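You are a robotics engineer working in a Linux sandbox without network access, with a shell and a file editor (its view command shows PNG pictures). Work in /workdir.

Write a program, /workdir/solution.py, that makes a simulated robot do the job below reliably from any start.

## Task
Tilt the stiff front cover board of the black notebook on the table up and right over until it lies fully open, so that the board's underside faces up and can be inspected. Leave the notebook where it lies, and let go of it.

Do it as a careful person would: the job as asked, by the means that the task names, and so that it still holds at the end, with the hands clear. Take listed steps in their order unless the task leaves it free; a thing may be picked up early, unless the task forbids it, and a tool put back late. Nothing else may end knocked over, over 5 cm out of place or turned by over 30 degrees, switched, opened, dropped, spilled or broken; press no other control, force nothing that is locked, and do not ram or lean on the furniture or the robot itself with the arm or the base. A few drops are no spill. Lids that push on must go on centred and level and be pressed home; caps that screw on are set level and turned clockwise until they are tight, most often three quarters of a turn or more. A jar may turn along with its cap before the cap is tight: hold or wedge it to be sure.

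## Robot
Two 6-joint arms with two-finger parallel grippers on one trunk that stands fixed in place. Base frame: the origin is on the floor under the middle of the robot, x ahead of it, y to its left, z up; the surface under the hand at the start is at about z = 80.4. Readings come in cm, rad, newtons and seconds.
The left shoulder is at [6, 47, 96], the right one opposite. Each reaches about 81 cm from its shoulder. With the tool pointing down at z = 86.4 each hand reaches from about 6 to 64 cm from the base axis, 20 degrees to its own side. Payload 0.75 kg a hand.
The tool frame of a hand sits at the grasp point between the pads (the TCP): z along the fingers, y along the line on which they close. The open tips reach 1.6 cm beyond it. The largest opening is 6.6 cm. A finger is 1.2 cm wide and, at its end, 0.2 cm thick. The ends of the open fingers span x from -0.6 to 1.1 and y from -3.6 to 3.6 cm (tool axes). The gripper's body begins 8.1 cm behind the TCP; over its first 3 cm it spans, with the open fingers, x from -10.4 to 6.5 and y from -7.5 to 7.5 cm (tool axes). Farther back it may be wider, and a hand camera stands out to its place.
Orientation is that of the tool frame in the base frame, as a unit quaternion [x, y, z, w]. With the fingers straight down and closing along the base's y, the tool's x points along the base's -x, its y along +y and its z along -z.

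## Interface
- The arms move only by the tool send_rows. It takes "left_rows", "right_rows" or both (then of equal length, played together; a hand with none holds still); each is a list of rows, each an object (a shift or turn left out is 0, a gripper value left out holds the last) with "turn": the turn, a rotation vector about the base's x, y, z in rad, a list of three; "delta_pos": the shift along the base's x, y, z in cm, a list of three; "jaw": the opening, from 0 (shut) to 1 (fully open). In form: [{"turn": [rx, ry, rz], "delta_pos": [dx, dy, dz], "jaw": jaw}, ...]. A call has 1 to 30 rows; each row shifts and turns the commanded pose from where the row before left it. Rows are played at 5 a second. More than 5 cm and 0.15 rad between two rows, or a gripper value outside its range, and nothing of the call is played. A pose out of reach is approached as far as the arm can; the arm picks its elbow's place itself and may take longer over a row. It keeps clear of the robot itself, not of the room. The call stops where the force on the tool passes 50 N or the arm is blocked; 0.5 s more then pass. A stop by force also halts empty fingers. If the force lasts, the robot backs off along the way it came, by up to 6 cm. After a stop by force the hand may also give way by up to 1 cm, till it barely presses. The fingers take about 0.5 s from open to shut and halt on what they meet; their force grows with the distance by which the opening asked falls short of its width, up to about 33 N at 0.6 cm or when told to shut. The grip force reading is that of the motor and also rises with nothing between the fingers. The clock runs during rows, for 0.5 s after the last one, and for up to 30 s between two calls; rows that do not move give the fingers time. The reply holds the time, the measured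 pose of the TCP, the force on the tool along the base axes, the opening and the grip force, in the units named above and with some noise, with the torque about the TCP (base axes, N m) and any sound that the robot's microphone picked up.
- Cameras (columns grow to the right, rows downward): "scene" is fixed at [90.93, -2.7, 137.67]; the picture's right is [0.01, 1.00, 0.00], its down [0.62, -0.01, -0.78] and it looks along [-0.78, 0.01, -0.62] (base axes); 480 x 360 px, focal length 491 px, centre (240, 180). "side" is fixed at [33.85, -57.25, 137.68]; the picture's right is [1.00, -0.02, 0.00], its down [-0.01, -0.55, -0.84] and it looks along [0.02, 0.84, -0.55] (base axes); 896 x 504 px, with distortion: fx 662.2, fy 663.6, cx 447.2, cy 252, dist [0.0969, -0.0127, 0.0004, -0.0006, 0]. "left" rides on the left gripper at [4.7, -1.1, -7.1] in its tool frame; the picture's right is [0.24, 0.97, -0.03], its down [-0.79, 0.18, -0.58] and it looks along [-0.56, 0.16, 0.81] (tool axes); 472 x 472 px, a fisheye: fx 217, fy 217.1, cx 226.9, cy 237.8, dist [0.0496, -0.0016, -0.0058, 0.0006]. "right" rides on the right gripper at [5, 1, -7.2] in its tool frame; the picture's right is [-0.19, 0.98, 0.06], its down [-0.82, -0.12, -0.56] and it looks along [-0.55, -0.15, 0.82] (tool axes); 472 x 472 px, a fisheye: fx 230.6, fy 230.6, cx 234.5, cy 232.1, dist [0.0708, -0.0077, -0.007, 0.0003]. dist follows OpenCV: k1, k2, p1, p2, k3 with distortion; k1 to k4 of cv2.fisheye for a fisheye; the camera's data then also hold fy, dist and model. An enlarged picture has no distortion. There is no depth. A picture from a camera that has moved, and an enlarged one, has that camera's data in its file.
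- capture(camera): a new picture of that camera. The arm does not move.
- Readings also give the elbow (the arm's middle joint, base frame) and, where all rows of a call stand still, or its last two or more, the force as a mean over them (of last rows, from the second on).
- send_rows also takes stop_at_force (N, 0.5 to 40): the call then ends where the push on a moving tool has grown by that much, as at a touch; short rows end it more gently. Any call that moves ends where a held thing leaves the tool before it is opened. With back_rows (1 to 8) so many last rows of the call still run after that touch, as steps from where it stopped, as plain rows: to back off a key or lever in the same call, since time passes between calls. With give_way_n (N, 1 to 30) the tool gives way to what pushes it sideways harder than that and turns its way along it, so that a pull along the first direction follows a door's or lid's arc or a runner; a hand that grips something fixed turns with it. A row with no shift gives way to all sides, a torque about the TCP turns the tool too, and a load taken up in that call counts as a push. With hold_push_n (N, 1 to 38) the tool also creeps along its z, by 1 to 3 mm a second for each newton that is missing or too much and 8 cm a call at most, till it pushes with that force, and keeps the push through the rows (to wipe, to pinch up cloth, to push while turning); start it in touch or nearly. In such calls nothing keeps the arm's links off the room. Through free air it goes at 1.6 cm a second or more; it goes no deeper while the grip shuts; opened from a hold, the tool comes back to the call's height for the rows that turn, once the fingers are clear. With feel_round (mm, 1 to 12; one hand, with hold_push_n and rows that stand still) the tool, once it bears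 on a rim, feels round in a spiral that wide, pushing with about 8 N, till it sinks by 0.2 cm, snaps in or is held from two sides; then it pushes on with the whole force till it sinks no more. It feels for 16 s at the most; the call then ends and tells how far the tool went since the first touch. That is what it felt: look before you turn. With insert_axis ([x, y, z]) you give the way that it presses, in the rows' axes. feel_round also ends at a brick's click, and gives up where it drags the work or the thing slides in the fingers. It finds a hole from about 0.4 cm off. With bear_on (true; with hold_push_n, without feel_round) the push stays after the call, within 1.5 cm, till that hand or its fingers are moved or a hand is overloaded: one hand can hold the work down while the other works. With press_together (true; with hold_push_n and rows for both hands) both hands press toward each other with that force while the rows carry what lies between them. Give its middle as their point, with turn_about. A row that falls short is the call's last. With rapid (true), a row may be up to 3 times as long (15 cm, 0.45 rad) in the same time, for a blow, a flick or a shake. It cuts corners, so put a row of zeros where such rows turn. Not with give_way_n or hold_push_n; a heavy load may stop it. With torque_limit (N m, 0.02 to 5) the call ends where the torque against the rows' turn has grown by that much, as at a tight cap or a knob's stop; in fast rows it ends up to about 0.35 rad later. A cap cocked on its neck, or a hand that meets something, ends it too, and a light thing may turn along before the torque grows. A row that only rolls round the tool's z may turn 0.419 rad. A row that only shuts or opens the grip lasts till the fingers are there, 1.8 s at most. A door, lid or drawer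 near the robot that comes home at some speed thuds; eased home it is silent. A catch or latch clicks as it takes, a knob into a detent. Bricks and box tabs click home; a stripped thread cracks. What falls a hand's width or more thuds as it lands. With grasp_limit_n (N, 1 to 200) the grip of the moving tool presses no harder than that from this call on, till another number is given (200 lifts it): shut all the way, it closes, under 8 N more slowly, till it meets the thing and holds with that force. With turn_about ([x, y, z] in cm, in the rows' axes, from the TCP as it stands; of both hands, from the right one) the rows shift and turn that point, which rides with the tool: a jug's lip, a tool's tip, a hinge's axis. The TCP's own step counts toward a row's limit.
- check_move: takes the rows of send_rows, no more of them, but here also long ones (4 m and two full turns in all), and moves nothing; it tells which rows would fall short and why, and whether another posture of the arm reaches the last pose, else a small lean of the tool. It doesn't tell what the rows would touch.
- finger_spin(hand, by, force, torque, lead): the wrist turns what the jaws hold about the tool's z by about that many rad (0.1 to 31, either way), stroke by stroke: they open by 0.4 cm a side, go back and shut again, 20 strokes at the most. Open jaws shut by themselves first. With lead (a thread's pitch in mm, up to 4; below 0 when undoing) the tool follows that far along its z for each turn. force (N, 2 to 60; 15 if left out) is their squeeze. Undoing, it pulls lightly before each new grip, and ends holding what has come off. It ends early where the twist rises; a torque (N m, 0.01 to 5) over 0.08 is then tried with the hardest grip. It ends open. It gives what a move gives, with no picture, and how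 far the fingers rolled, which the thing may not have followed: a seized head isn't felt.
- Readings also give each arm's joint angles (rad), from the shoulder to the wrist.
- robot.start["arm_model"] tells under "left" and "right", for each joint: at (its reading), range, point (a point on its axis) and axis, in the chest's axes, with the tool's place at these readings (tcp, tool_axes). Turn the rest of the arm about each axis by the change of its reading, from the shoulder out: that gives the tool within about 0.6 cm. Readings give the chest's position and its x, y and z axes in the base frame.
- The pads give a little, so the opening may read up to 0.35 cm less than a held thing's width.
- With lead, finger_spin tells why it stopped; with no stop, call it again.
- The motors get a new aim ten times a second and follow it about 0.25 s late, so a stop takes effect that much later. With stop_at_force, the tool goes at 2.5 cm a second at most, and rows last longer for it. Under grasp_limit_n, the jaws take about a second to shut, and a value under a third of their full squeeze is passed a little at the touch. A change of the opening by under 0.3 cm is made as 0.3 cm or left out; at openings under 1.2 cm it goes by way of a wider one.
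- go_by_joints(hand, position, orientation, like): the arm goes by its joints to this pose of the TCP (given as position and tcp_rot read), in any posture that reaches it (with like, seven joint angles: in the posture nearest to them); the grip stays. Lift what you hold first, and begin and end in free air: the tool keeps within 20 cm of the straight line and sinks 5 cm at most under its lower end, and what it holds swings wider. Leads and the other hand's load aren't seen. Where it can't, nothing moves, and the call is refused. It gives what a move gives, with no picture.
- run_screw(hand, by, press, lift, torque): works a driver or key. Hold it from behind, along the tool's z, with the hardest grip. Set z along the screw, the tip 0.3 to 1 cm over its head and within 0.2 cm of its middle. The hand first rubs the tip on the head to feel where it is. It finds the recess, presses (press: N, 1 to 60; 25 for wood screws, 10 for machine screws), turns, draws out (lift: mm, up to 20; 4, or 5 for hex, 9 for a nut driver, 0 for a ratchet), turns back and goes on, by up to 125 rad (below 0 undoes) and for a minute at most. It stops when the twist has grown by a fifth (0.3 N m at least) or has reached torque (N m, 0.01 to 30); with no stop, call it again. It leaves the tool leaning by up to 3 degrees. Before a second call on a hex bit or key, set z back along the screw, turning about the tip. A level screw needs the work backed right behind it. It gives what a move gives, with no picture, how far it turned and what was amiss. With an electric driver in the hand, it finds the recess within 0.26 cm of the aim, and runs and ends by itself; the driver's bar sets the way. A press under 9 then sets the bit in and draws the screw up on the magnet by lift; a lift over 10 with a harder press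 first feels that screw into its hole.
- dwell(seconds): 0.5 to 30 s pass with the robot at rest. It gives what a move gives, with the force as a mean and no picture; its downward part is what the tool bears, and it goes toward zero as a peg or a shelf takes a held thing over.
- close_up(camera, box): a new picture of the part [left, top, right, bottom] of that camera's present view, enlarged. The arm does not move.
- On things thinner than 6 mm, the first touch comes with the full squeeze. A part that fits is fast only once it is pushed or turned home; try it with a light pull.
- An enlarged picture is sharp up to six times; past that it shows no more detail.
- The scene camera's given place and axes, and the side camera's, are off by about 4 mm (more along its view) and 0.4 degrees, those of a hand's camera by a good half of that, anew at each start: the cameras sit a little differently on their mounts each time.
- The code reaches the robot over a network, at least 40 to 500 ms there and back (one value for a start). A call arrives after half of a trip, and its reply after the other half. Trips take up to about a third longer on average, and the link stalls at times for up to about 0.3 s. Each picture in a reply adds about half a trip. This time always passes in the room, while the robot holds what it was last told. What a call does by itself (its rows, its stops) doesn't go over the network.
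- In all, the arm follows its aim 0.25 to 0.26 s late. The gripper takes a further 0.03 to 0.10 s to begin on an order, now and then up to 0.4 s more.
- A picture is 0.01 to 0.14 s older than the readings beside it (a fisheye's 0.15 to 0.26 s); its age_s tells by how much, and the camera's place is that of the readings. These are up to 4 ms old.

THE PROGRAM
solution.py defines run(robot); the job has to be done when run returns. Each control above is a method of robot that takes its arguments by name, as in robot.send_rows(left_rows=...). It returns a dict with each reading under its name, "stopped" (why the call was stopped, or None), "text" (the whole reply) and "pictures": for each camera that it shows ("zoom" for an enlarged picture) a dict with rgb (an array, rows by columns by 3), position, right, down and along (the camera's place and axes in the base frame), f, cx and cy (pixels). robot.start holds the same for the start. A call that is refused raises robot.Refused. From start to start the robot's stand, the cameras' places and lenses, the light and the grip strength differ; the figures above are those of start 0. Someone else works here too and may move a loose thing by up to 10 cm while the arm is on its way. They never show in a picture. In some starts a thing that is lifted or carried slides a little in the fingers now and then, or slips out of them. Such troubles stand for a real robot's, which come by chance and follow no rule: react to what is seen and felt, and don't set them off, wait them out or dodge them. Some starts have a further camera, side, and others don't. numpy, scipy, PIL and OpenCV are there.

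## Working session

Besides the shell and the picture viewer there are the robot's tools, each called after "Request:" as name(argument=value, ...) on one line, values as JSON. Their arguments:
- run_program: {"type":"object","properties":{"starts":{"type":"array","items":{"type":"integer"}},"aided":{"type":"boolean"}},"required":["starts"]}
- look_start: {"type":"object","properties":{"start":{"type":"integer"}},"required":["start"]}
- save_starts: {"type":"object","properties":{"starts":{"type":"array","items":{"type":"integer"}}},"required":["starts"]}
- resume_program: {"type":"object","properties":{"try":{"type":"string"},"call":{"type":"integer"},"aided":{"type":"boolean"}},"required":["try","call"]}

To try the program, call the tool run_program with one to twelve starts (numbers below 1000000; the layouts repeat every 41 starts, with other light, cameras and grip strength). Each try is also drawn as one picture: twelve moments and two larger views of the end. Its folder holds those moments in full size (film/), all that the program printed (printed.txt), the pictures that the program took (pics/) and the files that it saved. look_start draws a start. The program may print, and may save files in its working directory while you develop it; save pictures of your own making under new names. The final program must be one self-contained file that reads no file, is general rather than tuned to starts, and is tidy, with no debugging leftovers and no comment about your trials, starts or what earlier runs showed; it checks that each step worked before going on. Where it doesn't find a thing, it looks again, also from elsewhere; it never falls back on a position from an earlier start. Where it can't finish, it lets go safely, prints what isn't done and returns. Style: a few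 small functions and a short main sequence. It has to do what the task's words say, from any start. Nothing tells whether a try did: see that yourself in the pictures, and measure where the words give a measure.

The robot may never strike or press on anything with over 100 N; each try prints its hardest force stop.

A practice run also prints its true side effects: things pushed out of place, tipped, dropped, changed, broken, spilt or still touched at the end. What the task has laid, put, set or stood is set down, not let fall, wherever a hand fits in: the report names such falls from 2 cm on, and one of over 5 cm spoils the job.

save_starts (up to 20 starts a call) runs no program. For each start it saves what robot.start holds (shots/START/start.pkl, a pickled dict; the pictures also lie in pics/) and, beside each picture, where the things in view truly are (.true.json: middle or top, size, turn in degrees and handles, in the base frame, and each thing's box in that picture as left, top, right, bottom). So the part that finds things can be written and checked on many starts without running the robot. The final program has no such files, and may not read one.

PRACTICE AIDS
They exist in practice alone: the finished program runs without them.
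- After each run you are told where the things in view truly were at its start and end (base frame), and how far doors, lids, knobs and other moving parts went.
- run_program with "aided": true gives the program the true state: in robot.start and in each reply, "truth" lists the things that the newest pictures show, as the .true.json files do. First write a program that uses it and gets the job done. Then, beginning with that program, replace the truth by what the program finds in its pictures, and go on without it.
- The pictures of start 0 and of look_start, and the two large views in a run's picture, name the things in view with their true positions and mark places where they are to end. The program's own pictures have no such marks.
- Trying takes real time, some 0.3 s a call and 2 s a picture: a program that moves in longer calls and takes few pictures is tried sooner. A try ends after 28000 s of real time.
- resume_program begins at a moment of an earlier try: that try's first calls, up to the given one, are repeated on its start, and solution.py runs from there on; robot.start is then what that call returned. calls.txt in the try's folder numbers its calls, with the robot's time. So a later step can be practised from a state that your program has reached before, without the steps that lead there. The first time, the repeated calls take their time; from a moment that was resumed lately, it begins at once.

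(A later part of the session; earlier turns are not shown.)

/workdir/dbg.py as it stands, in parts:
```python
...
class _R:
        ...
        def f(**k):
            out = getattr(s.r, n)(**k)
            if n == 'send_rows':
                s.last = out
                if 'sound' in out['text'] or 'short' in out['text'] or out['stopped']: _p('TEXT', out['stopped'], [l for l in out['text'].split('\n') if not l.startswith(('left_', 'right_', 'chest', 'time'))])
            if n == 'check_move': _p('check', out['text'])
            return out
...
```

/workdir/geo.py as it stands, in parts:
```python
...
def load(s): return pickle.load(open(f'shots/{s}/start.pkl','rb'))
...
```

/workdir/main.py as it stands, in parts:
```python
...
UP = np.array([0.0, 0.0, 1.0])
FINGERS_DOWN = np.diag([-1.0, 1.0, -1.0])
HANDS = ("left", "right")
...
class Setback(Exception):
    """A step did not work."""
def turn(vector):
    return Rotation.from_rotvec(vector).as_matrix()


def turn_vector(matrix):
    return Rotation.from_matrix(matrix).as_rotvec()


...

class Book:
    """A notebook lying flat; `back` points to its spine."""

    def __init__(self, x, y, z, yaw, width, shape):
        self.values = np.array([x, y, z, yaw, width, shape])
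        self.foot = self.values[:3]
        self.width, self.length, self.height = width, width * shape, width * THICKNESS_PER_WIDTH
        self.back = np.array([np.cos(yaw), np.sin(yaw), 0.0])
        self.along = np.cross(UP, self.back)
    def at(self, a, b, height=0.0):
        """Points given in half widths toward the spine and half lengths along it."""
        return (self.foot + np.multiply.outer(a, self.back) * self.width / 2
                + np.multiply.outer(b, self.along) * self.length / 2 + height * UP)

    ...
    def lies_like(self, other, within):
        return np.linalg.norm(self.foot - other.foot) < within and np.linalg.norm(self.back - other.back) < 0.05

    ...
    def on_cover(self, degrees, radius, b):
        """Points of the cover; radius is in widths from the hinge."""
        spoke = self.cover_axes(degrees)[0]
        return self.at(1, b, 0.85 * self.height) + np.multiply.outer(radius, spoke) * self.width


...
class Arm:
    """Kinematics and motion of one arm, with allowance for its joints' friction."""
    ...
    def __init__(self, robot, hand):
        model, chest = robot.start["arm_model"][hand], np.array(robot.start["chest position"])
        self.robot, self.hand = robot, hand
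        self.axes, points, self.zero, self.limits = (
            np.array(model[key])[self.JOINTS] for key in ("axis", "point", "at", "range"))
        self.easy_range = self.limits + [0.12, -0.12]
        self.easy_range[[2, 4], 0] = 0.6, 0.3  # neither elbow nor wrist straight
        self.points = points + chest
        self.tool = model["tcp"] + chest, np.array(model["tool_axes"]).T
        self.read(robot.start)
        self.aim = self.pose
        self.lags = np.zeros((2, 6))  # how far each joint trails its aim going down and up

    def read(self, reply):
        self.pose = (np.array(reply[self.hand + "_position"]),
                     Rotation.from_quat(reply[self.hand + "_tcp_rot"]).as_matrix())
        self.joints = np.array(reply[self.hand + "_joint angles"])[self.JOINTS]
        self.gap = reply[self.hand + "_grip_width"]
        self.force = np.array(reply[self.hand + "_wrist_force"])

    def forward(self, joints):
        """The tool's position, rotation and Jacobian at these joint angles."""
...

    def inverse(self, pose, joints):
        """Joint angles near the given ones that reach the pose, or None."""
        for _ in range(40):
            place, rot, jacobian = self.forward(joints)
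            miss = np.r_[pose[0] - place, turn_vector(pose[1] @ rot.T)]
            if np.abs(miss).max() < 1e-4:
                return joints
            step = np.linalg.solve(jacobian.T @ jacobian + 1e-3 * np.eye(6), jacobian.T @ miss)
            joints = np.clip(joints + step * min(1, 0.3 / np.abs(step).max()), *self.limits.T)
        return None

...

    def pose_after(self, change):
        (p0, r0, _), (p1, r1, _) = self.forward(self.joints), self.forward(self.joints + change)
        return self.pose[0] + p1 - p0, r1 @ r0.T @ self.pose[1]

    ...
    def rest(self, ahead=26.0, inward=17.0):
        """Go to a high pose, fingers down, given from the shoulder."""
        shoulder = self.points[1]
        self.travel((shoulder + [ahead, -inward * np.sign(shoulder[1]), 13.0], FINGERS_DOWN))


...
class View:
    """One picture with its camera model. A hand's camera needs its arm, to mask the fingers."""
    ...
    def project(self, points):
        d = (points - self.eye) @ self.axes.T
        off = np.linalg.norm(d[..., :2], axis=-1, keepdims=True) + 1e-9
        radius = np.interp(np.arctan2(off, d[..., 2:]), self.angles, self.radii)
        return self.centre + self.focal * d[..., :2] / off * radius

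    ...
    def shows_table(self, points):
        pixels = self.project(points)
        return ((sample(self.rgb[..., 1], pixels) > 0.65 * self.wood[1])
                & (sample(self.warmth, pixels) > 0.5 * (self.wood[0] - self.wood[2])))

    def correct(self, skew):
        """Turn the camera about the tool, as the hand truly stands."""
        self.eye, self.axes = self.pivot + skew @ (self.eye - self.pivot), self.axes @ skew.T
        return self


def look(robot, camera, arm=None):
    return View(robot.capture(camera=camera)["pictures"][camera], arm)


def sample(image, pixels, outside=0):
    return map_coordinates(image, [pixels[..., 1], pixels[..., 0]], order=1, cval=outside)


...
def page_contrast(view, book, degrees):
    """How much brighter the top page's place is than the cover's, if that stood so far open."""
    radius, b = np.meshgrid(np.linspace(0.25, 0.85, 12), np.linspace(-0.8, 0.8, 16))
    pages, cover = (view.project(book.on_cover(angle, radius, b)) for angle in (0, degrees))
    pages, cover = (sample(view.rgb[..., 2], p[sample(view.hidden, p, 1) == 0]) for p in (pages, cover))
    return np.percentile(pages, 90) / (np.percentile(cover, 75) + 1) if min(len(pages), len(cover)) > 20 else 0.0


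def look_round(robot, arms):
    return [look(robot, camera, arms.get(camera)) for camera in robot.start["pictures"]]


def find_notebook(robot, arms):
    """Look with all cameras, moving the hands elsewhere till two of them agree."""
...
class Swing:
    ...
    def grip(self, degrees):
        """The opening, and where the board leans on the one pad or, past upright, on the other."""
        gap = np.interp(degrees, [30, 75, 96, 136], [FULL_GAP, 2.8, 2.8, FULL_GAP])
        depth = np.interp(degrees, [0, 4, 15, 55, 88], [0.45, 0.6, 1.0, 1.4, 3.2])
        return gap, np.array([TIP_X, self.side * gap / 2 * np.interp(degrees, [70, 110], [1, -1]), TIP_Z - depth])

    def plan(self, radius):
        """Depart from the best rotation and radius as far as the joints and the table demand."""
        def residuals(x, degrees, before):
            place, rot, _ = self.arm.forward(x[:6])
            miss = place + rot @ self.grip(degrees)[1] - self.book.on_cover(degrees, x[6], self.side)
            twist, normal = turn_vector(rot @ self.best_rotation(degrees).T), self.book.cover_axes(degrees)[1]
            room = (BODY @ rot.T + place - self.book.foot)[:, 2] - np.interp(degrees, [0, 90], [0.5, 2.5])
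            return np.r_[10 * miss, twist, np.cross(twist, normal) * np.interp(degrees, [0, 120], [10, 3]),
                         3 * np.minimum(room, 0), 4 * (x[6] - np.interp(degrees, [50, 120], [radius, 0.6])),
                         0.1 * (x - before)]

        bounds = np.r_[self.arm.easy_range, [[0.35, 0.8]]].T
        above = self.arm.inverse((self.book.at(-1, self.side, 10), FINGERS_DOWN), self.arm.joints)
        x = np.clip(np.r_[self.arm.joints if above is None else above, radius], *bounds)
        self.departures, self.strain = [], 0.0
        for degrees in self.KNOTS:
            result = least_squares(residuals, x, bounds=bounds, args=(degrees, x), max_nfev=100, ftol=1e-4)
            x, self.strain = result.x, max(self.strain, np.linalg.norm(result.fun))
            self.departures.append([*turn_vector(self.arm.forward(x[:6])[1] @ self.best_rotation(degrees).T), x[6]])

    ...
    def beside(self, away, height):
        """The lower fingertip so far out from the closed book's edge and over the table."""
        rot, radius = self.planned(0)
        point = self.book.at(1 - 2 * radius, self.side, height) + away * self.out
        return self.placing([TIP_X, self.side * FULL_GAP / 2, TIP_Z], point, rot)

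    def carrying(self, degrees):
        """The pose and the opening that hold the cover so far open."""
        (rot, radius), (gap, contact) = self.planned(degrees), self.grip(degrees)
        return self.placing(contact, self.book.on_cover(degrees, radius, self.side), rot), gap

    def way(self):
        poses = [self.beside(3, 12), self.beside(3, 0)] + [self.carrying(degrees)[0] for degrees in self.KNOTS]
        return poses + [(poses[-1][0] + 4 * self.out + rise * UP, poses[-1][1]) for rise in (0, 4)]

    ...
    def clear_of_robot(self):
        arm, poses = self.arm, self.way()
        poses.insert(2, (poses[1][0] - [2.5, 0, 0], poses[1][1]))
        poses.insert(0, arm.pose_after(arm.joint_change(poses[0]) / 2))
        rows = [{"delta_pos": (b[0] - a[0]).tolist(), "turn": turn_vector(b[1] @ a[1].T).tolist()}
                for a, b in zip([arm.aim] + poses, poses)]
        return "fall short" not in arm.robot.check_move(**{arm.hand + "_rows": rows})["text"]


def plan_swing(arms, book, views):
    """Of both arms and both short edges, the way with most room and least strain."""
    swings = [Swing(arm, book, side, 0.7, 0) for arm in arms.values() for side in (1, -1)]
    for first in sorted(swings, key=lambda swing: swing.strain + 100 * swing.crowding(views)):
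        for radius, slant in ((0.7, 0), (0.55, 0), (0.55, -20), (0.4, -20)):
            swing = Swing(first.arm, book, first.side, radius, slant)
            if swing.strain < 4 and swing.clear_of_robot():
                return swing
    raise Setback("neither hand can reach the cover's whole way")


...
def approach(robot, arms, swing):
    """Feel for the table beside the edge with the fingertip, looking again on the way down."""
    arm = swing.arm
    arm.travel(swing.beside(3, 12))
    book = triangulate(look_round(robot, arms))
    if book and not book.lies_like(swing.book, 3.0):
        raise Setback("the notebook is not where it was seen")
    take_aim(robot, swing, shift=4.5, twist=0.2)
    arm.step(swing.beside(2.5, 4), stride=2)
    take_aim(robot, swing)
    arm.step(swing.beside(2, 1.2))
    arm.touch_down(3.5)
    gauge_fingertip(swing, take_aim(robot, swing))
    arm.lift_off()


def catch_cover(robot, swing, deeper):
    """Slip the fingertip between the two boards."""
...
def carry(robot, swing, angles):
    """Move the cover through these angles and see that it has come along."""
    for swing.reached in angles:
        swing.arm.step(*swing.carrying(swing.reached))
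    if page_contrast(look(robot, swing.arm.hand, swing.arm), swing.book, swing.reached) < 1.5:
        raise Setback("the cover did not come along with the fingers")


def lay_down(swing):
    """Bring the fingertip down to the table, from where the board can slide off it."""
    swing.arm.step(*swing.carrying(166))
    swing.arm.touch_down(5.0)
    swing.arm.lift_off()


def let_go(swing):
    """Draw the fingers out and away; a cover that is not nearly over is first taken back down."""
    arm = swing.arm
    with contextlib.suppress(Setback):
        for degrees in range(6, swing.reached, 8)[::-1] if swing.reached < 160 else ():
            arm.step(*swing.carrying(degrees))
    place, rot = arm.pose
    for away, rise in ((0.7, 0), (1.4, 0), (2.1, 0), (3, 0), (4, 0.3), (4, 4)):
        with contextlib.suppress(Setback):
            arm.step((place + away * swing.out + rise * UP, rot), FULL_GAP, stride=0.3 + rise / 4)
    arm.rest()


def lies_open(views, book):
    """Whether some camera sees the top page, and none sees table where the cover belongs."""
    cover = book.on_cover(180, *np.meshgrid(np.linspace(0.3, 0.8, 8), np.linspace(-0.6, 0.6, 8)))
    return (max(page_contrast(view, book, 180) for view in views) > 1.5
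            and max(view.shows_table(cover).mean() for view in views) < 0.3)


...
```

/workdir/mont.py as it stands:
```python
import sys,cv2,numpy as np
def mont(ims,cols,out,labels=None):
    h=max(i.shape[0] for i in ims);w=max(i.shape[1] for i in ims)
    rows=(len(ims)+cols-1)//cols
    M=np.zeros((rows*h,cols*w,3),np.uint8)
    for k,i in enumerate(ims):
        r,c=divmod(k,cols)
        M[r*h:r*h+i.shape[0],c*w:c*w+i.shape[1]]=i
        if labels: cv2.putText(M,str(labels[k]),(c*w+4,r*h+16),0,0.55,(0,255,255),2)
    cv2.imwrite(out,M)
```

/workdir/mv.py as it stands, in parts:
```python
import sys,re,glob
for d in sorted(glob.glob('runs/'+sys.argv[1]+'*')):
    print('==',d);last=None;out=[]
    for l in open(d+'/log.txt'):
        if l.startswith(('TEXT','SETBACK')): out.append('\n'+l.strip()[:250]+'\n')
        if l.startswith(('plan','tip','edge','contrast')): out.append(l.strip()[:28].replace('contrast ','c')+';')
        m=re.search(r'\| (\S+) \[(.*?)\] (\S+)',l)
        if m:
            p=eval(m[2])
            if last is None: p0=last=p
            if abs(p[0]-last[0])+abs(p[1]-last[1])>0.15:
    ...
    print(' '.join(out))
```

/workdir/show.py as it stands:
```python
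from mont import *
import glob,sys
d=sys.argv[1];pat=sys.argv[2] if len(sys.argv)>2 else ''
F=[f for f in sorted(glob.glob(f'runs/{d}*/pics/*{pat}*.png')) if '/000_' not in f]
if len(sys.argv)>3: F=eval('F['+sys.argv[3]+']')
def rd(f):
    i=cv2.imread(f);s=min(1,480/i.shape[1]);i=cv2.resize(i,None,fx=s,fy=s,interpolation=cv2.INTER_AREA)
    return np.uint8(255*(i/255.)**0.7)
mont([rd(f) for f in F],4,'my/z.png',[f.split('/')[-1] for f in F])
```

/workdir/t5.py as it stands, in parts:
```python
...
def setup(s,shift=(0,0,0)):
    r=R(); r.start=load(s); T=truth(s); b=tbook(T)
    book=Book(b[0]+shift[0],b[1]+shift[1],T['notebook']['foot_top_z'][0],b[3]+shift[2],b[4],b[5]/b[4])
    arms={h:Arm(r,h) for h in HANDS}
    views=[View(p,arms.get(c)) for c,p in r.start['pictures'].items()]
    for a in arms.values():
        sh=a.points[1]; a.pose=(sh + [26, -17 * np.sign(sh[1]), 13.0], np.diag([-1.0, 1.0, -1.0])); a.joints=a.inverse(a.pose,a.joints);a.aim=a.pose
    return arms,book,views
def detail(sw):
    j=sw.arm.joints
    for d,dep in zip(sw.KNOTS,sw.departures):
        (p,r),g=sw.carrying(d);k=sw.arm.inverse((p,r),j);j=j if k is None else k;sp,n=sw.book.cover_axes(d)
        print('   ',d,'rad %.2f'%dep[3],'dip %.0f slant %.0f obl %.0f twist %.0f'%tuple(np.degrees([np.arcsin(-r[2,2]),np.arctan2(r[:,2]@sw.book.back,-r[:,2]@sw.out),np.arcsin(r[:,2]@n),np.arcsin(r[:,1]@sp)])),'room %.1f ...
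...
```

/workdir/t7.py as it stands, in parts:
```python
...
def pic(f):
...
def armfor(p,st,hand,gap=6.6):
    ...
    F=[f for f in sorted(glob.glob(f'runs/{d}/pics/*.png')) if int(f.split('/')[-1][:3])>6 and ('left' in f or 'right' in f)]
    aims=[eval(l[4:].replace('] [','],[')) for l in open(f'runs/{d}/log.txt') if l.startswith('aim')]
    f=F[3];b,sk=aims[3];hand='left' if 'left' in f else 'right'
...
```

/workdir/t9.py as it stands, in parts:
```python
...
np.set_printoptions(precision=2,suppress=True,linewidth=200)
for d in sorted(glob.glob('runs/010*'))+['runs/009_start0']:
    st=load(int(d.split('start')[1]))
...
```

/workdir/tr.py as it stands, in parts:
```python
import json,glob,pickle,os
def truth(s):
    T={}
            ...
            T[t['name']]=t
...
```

Request:
run_program(starts=[11], aided=true)

```text
start 11: the program ran to its end; ended at 101 s after 94 calls; force stops 0; side effects: none; picture: runs/012_start11/film.png
truly, at the start (base frame, cm): notebook cover middle [42.9, -7.2, 82.0], turned to -0.0 degrees (shut 0.0, open 180.0); notebook middle [42.9, -7.2, 81.3], turned 173.0 degrees; jewelry box lid middle [55.7, -40.4, 87.7], turned to -0.0 degrees (shut 0.0, open 102.0); red bangle middle [67.0, 10.8, 81.3], turned 83.0 degrees; right table drawer middle [46.0, -9.7, 69.3], slid to 3.15 (shut 0.0, open 34.2); jewelry box middle [55.7, -40.4, 83.8], turned 45.0 degrees
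truly, at the end (base frame, cm): notebook cover middle [59.5, -10.4, 81.8], turned to 179.9 degrees (shut 0.0, open 180.0); jewelry box lid middle [55.7, -40.4, 87.7], turned to -0.0 degrees (shut 0.0, open 102.0); jewelry box middle [55.7, -40.4, 83.8], turned 45.0 degrees; notebook middle [42.4, -8.2, 81.3], turned 173.0 degrees
truly, parts that move: notebook cover turns from 0 (shut) to 180 (open) degrees: -0 at the start, -0 to 179.9 on the way, 179.9 at the end; jewelry box lid turns from 0 (shut) to 102 (open) degrees: -0 at the start, -0 to -0 on the way, -0 at the end; right table drawer slides from 0 (shut) to 342 (open) mm: 31.5 at the start, 31.5 to 31.5 on the way, 31.5 at the end
The cover lies fully open.
```

```bash
cd /workdir && grep -E '^(cand|check)' runs/011_start2/log.txt | cut -c1-400; python3 mv.py 012; grep -E 'step|shift|travel' runs/012_start11/log.txt | tail -34 | cut -c1-140
```

```text
cand left 1 0.92 0.0
cand left -1 0.21 0.088
cand right 1 598.33 0.332
cand right -1 405.97 0.126
check left hand would fall short: row 3, 18 (row 3: joint 2 at its end (1 is at the shoulder); short by 0.7 cm and 0.0 rad; another posture of the arm reaches the last pose)
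check left hand would fall short: row 18 (row 18: joint 2 at its end (1 is at the shoulder); short by 0.8 cm and 0.0 rad; another posture of the arm reaches the last pose)
check left hand would fall short: row 18 (row 18: joint 2 at its end (1 is at the shoulder); short by 0.9 cm and 0.0 rad; another posture of the arm reaches the last pose)
check left hand would fall short: row 18 (row 18: joint 2 at its end (1 is at the shoulder); short by 0.9 cm and 0.0 rad; another posture of the arm reaches the last pose)
check every row is in reach
== runs/012_start11
plan left 1 1.44 0 [0.7  0.7; tip [ 0.1  -0.1   0.37]; edge -0.06; deg0(-0.0):0.0,-0.2 c40 3.91; deg128(128.5):0.0,-0.4 deg152(155.2):0.0,-0.7 c152 4.64; deg160(162.8):-0.1,-0.9 c160 4.72; deg166(171.4):-0.4,-1.0 c180 3.05; c180 0.0; c180 0.0; c180 3.95;
57.5 step deg96 err [-0.1  -0.01 -0.11] gap 2.74 F [-24.8  13.5  -0.7] | 86.7 [51.4, -8.5, 81.9] 173.0
58.5 step deg104 err [-0.03  0.08 -0.12] gap 3.54 F [-24.   14.1   1.3] | 89.6 [51.4, -8.5, 81.9] 173.0
59.7 step deg112 err [-0.23 -0.21  0.06] gap 4.32 F [-20.   13.3   2.1] | 91.5 [51.4, -8.5, 81.9] 173.0
61.1 step deg120 err [ 0.02  0.12 -0.25] gap 5.14 F [-25.5  14.8   1.2] | 121.7 [51.4, -8.5, 81.9] 173.0
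62.3 step deg128 err [ 0.08  0.06 -0.03] gap 5.84 F [ 6.1 -2.4  4. ] | 128.5 [51.4, -8.6, 81.9] 173.0
63.6 step deg136 err [ 0.02  0.21 -0.46] gap 6.59 F [-21.4  15.3   3.3] | 138.4 [51.4, -8.6, 81.9] 173.0
64.8 step deg144 err [ 0.05  0.25 -0.42] gap 6.59 F [-7.3  5.6  3.3] | 146.2 [51.4, -8.7, 81.9] 173.0
66.0 step deg152 err [ 0.08  0.31 -0.47] gap 6.59 F [18.6 -9.2 -3. ] | 155.2 [51.4, -8.9, 81.9] 173.0
68.3 step deg160 err [ 0.01  0.15 -0.17] gap 6.59 F [ 3.5 -0.5  4. ] | 162.8 [51.3, -9.1, 81.9] 172.0
70.0 step deg166 err [-0.62  0.27 -0.49] gap 6.59 F [-21.7  14.9   3.2] | 171.4 [51.0, -9.2, 81.9] 173.0
70.8 shift [58.74 -0.72 85.11] gap 6.59 F [-22.3  15.    5.1] | 173.1 [51.0, -9.2, 81.9] 173.0
71.8 shift [58.75 -0.81 84.88] gap 6.59 F [-9.9  7.7  4.3] | 174.5 [51.0, -9.2, 81.9] 173.0
72.6 shift [58.73 -0.85 84.87] gap 6.59 F [-8.7  7.6  5.8] | 174.5 [51.0, -9.3, 81.9] 173.0
73.5 shift [58.75 -0.93 84.85] gap 6.59 F [-3.7  5.1  6.6] | 174.5 [51.0, -9.3, 81.9] 173.0
74.3 shift [58.76 -0.91 84.84] gap 6.58 F [-14.8  11.    5.8] | 174.5 [51.0, -9.3, 81.9] 172.0
75.2 shift [58.77 -0.91 84.84] gap 6.56 F [-11.8   9.3   4. ] | 174.5 [51.0, -9.3, 81.9] 172.0
76.0 shift [58.77 -0.91 84.84] gap 6.56 F [-10.6   7.7   3.6] | 174.5 [51.0, -9.3, 81.9] 172.0
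76.8 shift [58.76 -0.89 84.85] gap 6.56 F [-7.3  5.2  0.8] | 174.6 [51.0, -9.3, 81.9] 172.0
77.7 shift [58.75 -0.88 84.85] gap 6.56 F [-4.1  2.  -0.5] | 174.7 [51.0, -9.3, 81.9] 172.0
78.6 shift [58.65 -0.81 84.87] gap 6.59 F [-13.4   8.8  -0.8] | 175.1 [51.0, -9.3, 81.9] 172.0
79.4 shift [58.65 -0.81 84.87] gap 6.59 F [13.  -7.7 -4.9] | 175.2 [51.0, -9.3, 81.9] 172.0
80.4 shift [58.64 -0.78 84.86] gap 6.58 F [ 9.4 -6.1 -5.8] | 175.2 [51.0, -9.3, 81.9] 172.0
81.3 shift [58.61 -0.76 84.87] gap 6.59 F [14.2 -9.  -7.7] | 175.3 [51.0, -9.3, 81.9] 172.0
82.1 shift [58.52 -0.71 84.89] gap 6.59 F [ 3.8 -2.8 -7.1] | 175.5 [51.0, -9.3, 81.9] 172.0
83.2 shift [58.42 -0.69 85.01] gap 6.59 F [ 6.3 -3.7 -7.8] | 174.8 [51.0, -9.3, 81.9] 172.0
84.0 shift [58.41 -0.67 84.98] gap 6.59 F [ 8.4 -5.5 -9.3] | 175.1 [51.0, -9.3, 81.9] 172.0
84.8 shift [58.43 -0.65 85.22] gap 6.59 F [11.9 -7.5 -9.9] | 173.5 [51.0, -9.3, 81.9] 172.0
87.1 step deg166 err [-0.33 -0.23 -0.32] gap 6.58 F [ 26.5 -17.3  -5.6] | 177.8 [51.0, -9.3, 81.9] 172.0
88.6 step deg166 err [-0.53 -0.05 -0.38] gap 6.54 F [ 13.1 -12.   -4.9] | 179.9 [51.0, -9.3, 81.9] 173.0
90.1 step deg166 err [-0.39 -0.19 -0.36] gap 6.56 F [ 24.4 -16.9  -5.5] | 179.9 [51.0, -9.3, 81.9] 173.0
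91.5 step deg166 err [-0.02  0.02 -0.38] gap 6.58 F [ 23.1 -16.   -7.2] | 179.9 [51.0, -9.3, 81.9] 173.0
92.8 step deg166 err [ 0.15  0.43 -0.61] gap 6.59 F [ 23.6 -15.3  -8.7] | 179.9 [51.0, -9.3, 81.9] 173.0
94.2 step deg166 err [-0.27 -0.17 -0.25] gap 6.59 F [ 0.2 -0.6 -8.8] | 179.9 [51.0, -9.3, 81.9] 173.0
100.5 travel left [ 31.99  30.01 108.98] err [ 0.52 -0.31  0.02] [ 0.57 -0.14  1.63  0.02  1.65  0.58] | 179.9 [51.0, -9.3, 81.9] 173.0
```

```bash
cd /workdir && python3 - <<'EOF'
s=open('main.py').read()
def rep(a,b):
    global s
    assert s.count(a)==1,a
    s=s.replace(a,b)
a=s.index("    def inverse(self");b=s.index("    def pose_after")
s=s[:a]+'''    def inverse(self, pose):
        """Joint angles near the present ones for the pose; at a joint's end its rotation gives way."""
        joints, free = self.joints, np.ones(6, bool)
        for _ in range(40):
            place, rot, jacobian = self.forward(joints)
            miss = np.r_[pose[0] - place, turn_vector(pose[1] @ rot.T)]
            step = damped_solve(jacobian, miss)
            free = np.clip(joints + step, *self.limits.T) != joints
            step = damped_solve(jacobian * free, miss)
            if np.abs(step).max() < 1e-6:
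                break
            joints = np.clip(joints + step * min(1, 0.3 / np.abs(step).max()), *self.limits.T)
        return joints

    def joint_change(self, pose):
        """The change of the joints that leads from the measured pose to this one."""
        return self.inverse(pose) - self.inverse(self.pose)

'''+s[b:]
rep("joints, free = self.joints, np.ones(6, bool)","joints = self.joints")
rep('''class Book:''','''def damped_solve(matrix, goal):
    return np.linalg.solve(matrix.T @ matrix + 1e-3 * np.eye(matrix.shape[1]), matrix.T @ goal)


class Book:''')
rep('''        above = self.arm.inverse((self.book.at(-1, self.side, 10), FINGERS_DOWN), self.arm.joints)
        x = np.clip(np.r_[self.arm.joints if above is None else above, radius], *bounds)
''','''        x = np.clip(np.r_[self.arm.inverse((self.book.at(-1, self.side, 10), FINGERS_DOWN)), radius], *bounds)
''')
rep('''        self.easy_range = self.limits + [0.12, -0.12]
        self.easy_range[[2, 4], 0] = 0.6, 0.3  # neither elbow nor wrist straight
''','''        self.limits[[2, 4], 0] = 0.3, 0.1  # neither elbow nor wrist goes straight
        self.easy_range = self.limits + np.outer([0.12, 0.12, 0.3, 0.12, 0.15, 0.15], [1, -1])
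''')
rep("[30, 75, 96, 136]","[35, 80, 115, 150]")
rep("[70, 110], [1, -1]","[90, 112], [1, -1]")
rep('''        arm, poses = self.arm, self.way()
        poses.insert(2, (poses[1][0] - [2.5, 0, 0], poses[1][1]))
''','''        arm, poses = self.arm, self.way()[:-1]
        poses[1] = poses[1][0] - [2.5, 0, 0], poses[1][1]
''')
rep('''self.beside(3, 0)] + [self.carrying(degrees)[0] for degrees in self.KNOTS]
        return poses + [(poses[-1][0] + 4 * self.out + rise * UP, poses[-1][1]) for rise in (0, 4)]''','''self.beside(1, 0)] + [self.carrying(degrees)[0] for degrees in self.KNOTS]
        return poses + [(poses[-1][0] + 4 * self.out, poses[-1][1])]''')
rep("book.lies_like(swing.book, 3.0)","book.lies_like(swing.book, 4.5)")
rep("((0.7, 0), (1.4, 0), (2.1, 0), (3, 0), (4, 0.3), (4, 4))","((0.7, 0.1), (1.4, 0.2), (2.1, 0.2), (3, 0.2), (4, 0.5), (4, 4))")
rep('''    """Of both arms and both short edges, the way with most room and least strain."""
''','''    """Of both arms and both short edges, the way with most room and least strain."""
''')
a=s.index("def lies_open")
s=s[:a]+'''def turn_cover(robot, arms, swing, deeper):
    try:
        approach(robot, arms, swing)
        catch_cover(robot, swing, deeper)
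        carry(robot, swing, (0, 2, 4, 7, 10, 15, 20, 26, 32, 40))
        carry(robot, swing, range(48, 161, 8))
        lay_down(swing)
    except Setback as trouble:
        print(f"Setback: {trouble}.")
    finally:
        let_go(swing)


def lies_open(views, book):
    """Whether some camera sees the top page; none may then see table where the cover belongs."""
    if max(page_contrast(view, book, 180) for view in views) < 1.5:
        return False
    cover = book.on_cover(180, *np.meshgrid(np.linspace(0.3, 0.8, 8), np.linspace(-0.6, 0.6, 8)))
    if max(view.shows_table(cover).mean() for view in views) > 0.3:
        raise Setback("the cover is off the pages but does not lie flat")
    return True


def run(robot):
    arms = {hand: Arm(robot, hand) for hand in HANDS}
    try:
        for deeper in (0.0, 0.1, 0.25, 0.4, 0.2):
            book, views = find_notebook(robot, arms)
            for arm in arms.values():
                arm.rest()
            swing = plan_swing(arms, book, views)
            turn_cover(robot, arms, swing, deeper)
            if swing.reached > 80 and lies_open(look_round(robot, arms), swing.book):
                print("The cover lies fully open.")
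                return
        print("Not done: the cover still lies shut.")
    except (Setback, robot.Refused) as trouble:
        print(f"Not done: the cover is not laid fully open, as {trouble}.")
'''
open('main.py','w').write(s)
t=open('t5.py').read()
t=t.replace("a.inverse(a.pose,a.joints)","a.inverse(a.pose)").replace("k=sw.arm.inverse((p,r),j);j=j if k is None else k","k=sw.arm.joints=sw.arm.inverse((p,r))")
open('t5.py','w').write(t)
EOF
cat main.py dbg.py > solution.py; python3 t5.py 2 | cut -c1-150; python3 -m pyflakes main.py 2>&1 | head
```

```text
2 [40.4  67.4  76.4   0.01 15.9   1.36] l+1 1.0 0.027 | l-1 0.2 0.094 | r+1 598.4 0.143 | r-1 407.2 0.121 t 1.6
    0.0 rad 0.71 dip 28 slant 8 obl -28 twist 4 room 1.8 [-1.03  1.1   0.95  0.66  1.96 -0.91]
    14.333333333333334 rad 0.71 dip 24 slant 12 obl -20 twist 4 room 3.2 [-1.04  1.1   0.91  0.76  2.02 -0.59]
    28.666666666666668 rad 0.70 dip 27 slant 9 obl -19 twist 3 room 6.1 [-0.99  1.08  0.83  0.76  2.05 -0.3 ]
    43.0 rad 0.70 dip 33 slant 8 obl -19 twist 3 room 8.8 [-0.95  1.08  0.74  0.72  2.05 -0.03]
    57.333333333333336 rad 0.69 dip 39 slant 6 obl -16 twist 3 room 9.9 [-0.9   1.1   0.61  0.67  2.05  0.26]
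    71.66666666666667 rad 0.67 dip 48 slant 6 obl -10 twist 3 room 11.3 [-0.84  1.07  0.6   0.56  1.95  0.51]
    86.0 rad 0.65 dip 59 slant 4 obl -1 twist 0 room 13.2 [-0.77  1.05  0.6   0.42  1.83  0.79]
    100.33333333333334 rad 0.61 dip 67 slant -1 obl 9 twist -6 room 14.1 [-0.72  1.04  0.6   0.3   1.77  1.04]
    114.66666666666667 rad 0.58 dip 69 slant -5 obl 21 twist -14 room 13.6 [-0.7   1.06  0.6   0.27  1.75  1.27]
    129.0 rad 0.53 dip 67 slant -0 obl 35 twist -20 room 11.8 [-0.69  1.08  0.6   0.31  1.71  1.49]
    143.33333333333334 rad 0.56 dip 29 slant 36 obl 44 twist 16 room 5.1 [-0.83  1.1   0.83  1.04  1.56  2.16]
    157.66666666666669 rad 0.56 dip 30 slant 41 obl 43 twist 22 room 3.7 [-0.8   1.1   0.86  1.05  1.43  2.44]
    172.0 rad 0.55 dip 37 slant 45 obl 43 twist 24 room 2.7 [-0.76  1.1   0.87  0.97  1.3   2.65]
python3.13: No module named pyflakes
```

Request:
run_program(starts=[2], aided=true)

```text
start 2: the program ran to its end; ended at 472 s after 330 calls; force stops 0; side effects: none; picture: runs/013_start2/film.png
truly, at the start (base frame, cm): notebook cover middle [40.4, 67.4, 77.7], turned to -0.0 degrees (shut 0.0, open 180.0); jewelry box lid middle [56.4, 37.2, 83.0], turned to -0.0 degrees (shut 0.0, open 102.0); jewelry box middle [56.4, 37.2, 79.3], turned 65.0 degrees; notebook middle [40.4, 67.4, 77.0], turned -179.0 degrees
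truly, at the end (base frame, cm): notebook cover middle [40.5, 65.0, 77.7], turned to -0.0 degrees (shut 0.0, open 180.0); jewelry box lid middle [56.4, 37.2, 83.0], turned to -0.0 degrees (shut 0.0, open 102.0); jewelry box middle [56.4, 37.2, 79.3], turned 65.0 degrees
truly, parts that move: notebook cover turns from 0 (shut) to 180 (open) degrees: -0 at the start, -0 to 40.4 on the way, -0 at the end; jewelry box lid turns from 0 (shut) to 102 (open) degrees: -0 at the start, -0 to -0 on the way, -0 at the end; right table drawer slides from 0 (shut) to 320 (open) mm: 0 at the start, 0 to 0 on the way, 0 at the end
Setback: the cover did not come along with the fingers.
Setback: the cover did not come along with the fingers.
Setback: the cover did not come along with the fingers.
Setback: the cover did not come along with the fingers.
Setback: the cover did not come along with the fingers.
Not done: the cover still lies shut.
```

```bash
cd /workdir && python3 mv.py 013; python3 show.py 013 '' 12:20
```

```text
== runs/013_start2
plan left 1 0.96 0 [0.71 0.7; tip [ 0.08 -0.08 -0.09]; edge 0.0; deg0(0.2):0.1,-0.2 deg10(8.1):0.1,-0.4 c40 1.05; 
SETBACK the cover did not come along with the fingers
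 plan left 1 0.92 0 [0.71 0.7; tip [ 0.16 -0.16 -0.08]; edge -0.02; deg0(-0.0):0.1,-0.6 c40 1.05; 
SETBACK the cover did not come along with the fingers
 plan left 1 0.87 0 [0.7  0.7; tip [ 0.11 -0.11 -0.03]; edge -0.02; deg0(0.0):0.1,-0.8 deg2(1.4):0.1,-1.0 c40 0.58; 
SETBACK the cover did not come along with the fingers
 plan left 1 0.8 0 [0.56 0.56; tip [ 0.13 -0.13 -0.08]; edge -0.02; bes-0.35,0.7(-0.0):0.1,-1.3 deg0(0.2):0.1,-1.5 deg20(18.8):0.1,-1.7 c40 1.13; 
SETBACK the cover did not come along with the fingers
 plan left 1 0.7 0 [0.7  0.7 ; tip [ 0.11 -0.11 -0.07]; edge -0.02; deg0(-0.0):0.1,-1.9 c40 1.06; 
SETBACK the cover did not come along with the fingers
```

View /workdir/my/z.png

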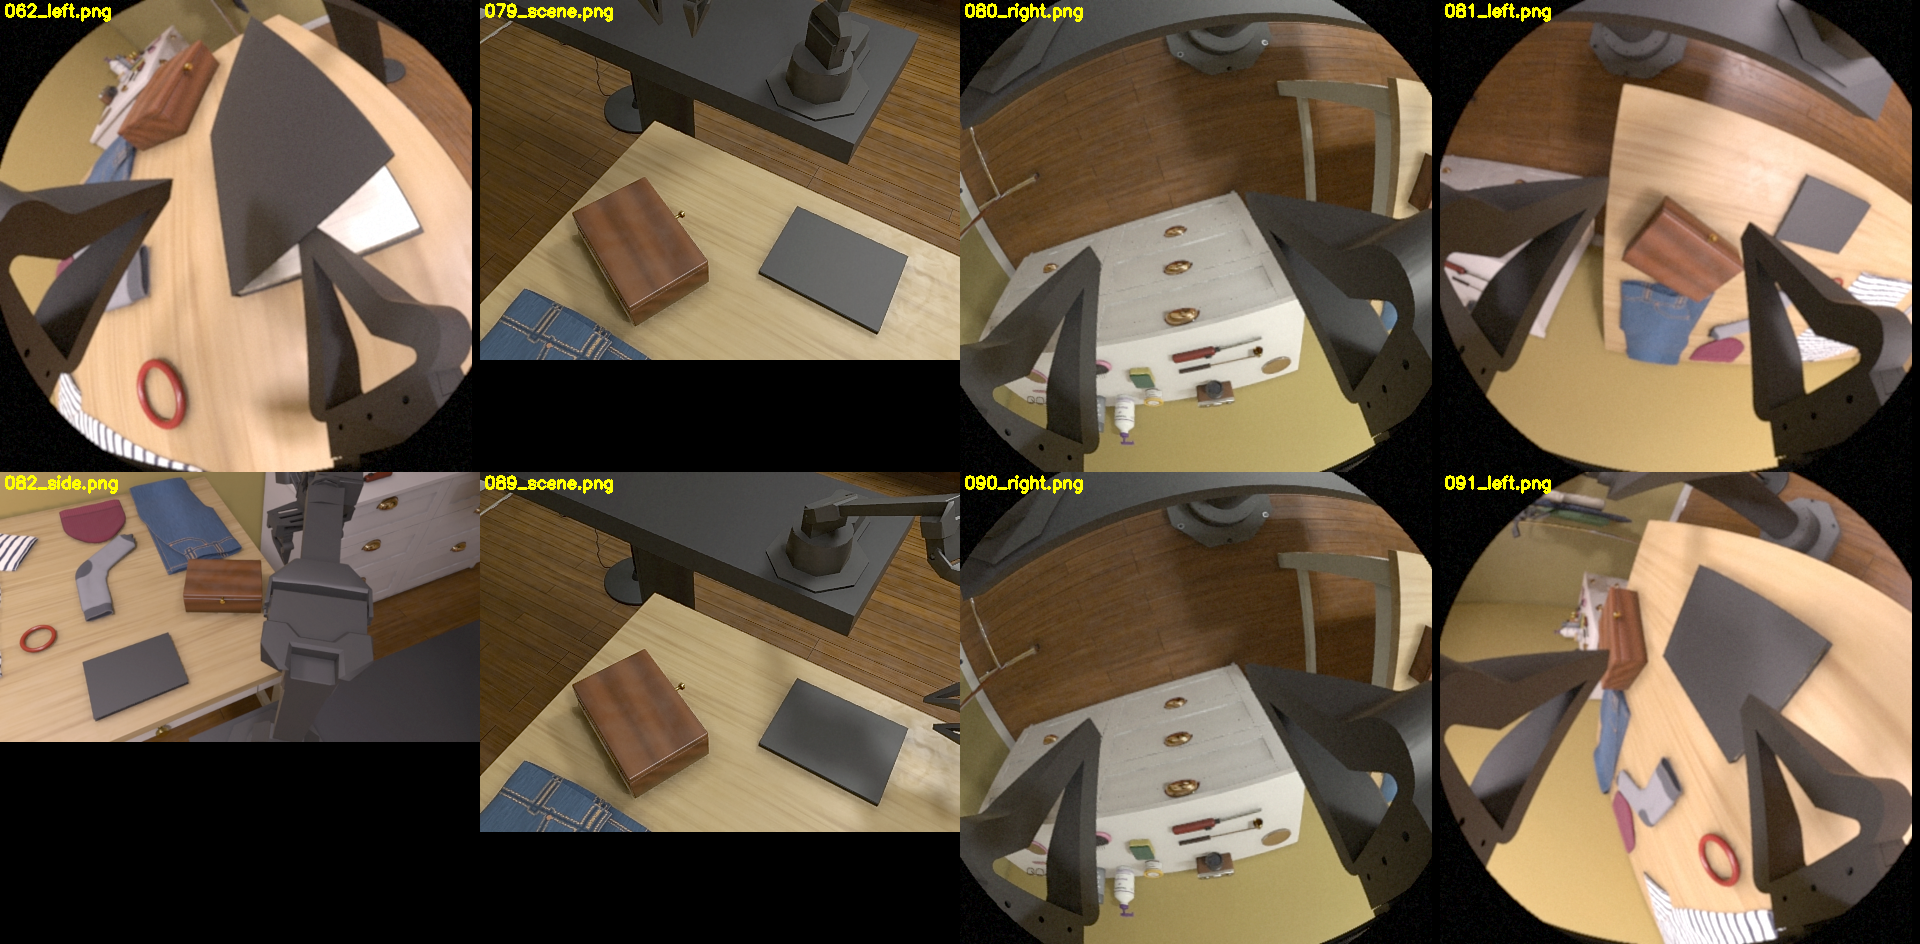

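```bash
cd /workdir && cat > ed.py <<'EOF'
class Ed:
    def __init__(s,f='main.py'): s.f=f; s.s=open(f).read()
    def rep(s,a,b):
        assert s.s.count(a)==1,(s.s.count(a),a); s.s=s.s.replace(a,b)
    def between(s,a,b,new):
        i=s.s.index(a); j=s.s.index(b,i) if b else len(s.s); s.s=s.s[:i]+new+s.s[j:]
    def save(s):
        open(s.f,'w').write(s.s); open('solution.py','w').write(open('main.py').read()+open('dbg.py').read())
EOF
python3 - <<'EOF'
from ed import Ed
e=Ed()
e.between("def page_contrast","def look_round",'''def page_contrast(view, book, degrees):
    """How much brighter the top page's place is than the cover's, if that stood so far open."""
    radius, b = np.meshgrid(np.linspace(0, 1, 30), np.linspace(-1, 1, 40))
    page, cover = (view.project(book.on_cover(angle, radius, b)) for angle in (0, degrees))
    covered = cv2.fillConvexPoly(view.hidden.copy(), cv2.convexHull(np.int32(cover).reshape(-1, 2)), 1)
    page, cover = (sample(view.rgb[..., 2], pixels[sample(mask, pixels, 1) == 0])
                   for pixels, mask in ((page, covered), (cover, view.hidden)))
    return np.percentile(page, 60) / (np.median(cover) + 1) if min(len(page), len(cover)) > 15 else 0.0


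''')
e.rep('''    if page_contrast(look(robot, swing.arm.hand, swing.arm), swing.book, swing.reached) < 1.5:
''','''    view = look(robot, swing.arm.hand, swing.arm).correct(swing.skew)
    if page_contrast(view, swing.book, swing.reached) < 1.5:
''')
e.rep("26, 32, 40))","26, 32, 40, 48))");e.rep("range(48, 161, 8)","range(56, 161, 8)")
e.save()
EOF
cat > t10.py <<'EOF'
from t7 import *
for d in sorted(glob.glob('runs/010*'))+['runs/009_start0']:
    st=load(int(d.split('start')[1]))
    hand='left' if 'plan left' in open(f'{d}/log.txt').read() else 'right'
    F=[f for f in sorted(glob.glob(f'{d}/pics/*{hand}.png'))]
    F=[f for f in F if not glob.glob(f"{d}/pics/{int(f.split('/')[-1][:3])-(2 if hand=='left' else 1):03d}_scene.png")][1:]
    aims=[eval(l[4:].replace('] [','],[')) for l in open(f'{d}/log.txt') if l.startswith('aim')];b,sk=aims[-1]
    o=[]
    for k,deg in ((5,48),(6,128)):
        p=pic(F[k]);view=View(p,armfor(p,st,hand,4.5)).correct(turn(np.radians(sk)));o.append(round(page_contrast(view,Book(*b),deg),2))
    print(d,*o)
EOF
python3 t10.py
```

```text
runs/010_start1 2.19 4.8
runs/010_start11 0.95 0.59
runs/010_start2 3.83 1.91
runs/010_start22 1.03 0.69
runs/010_start26 5.6 4.7
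runs/010_start32 4.12 4.52
runs/010_start7 5.5 4.33
runs/010_start9 3.79 3.95
runs/009_start0 5.25 4.7
```

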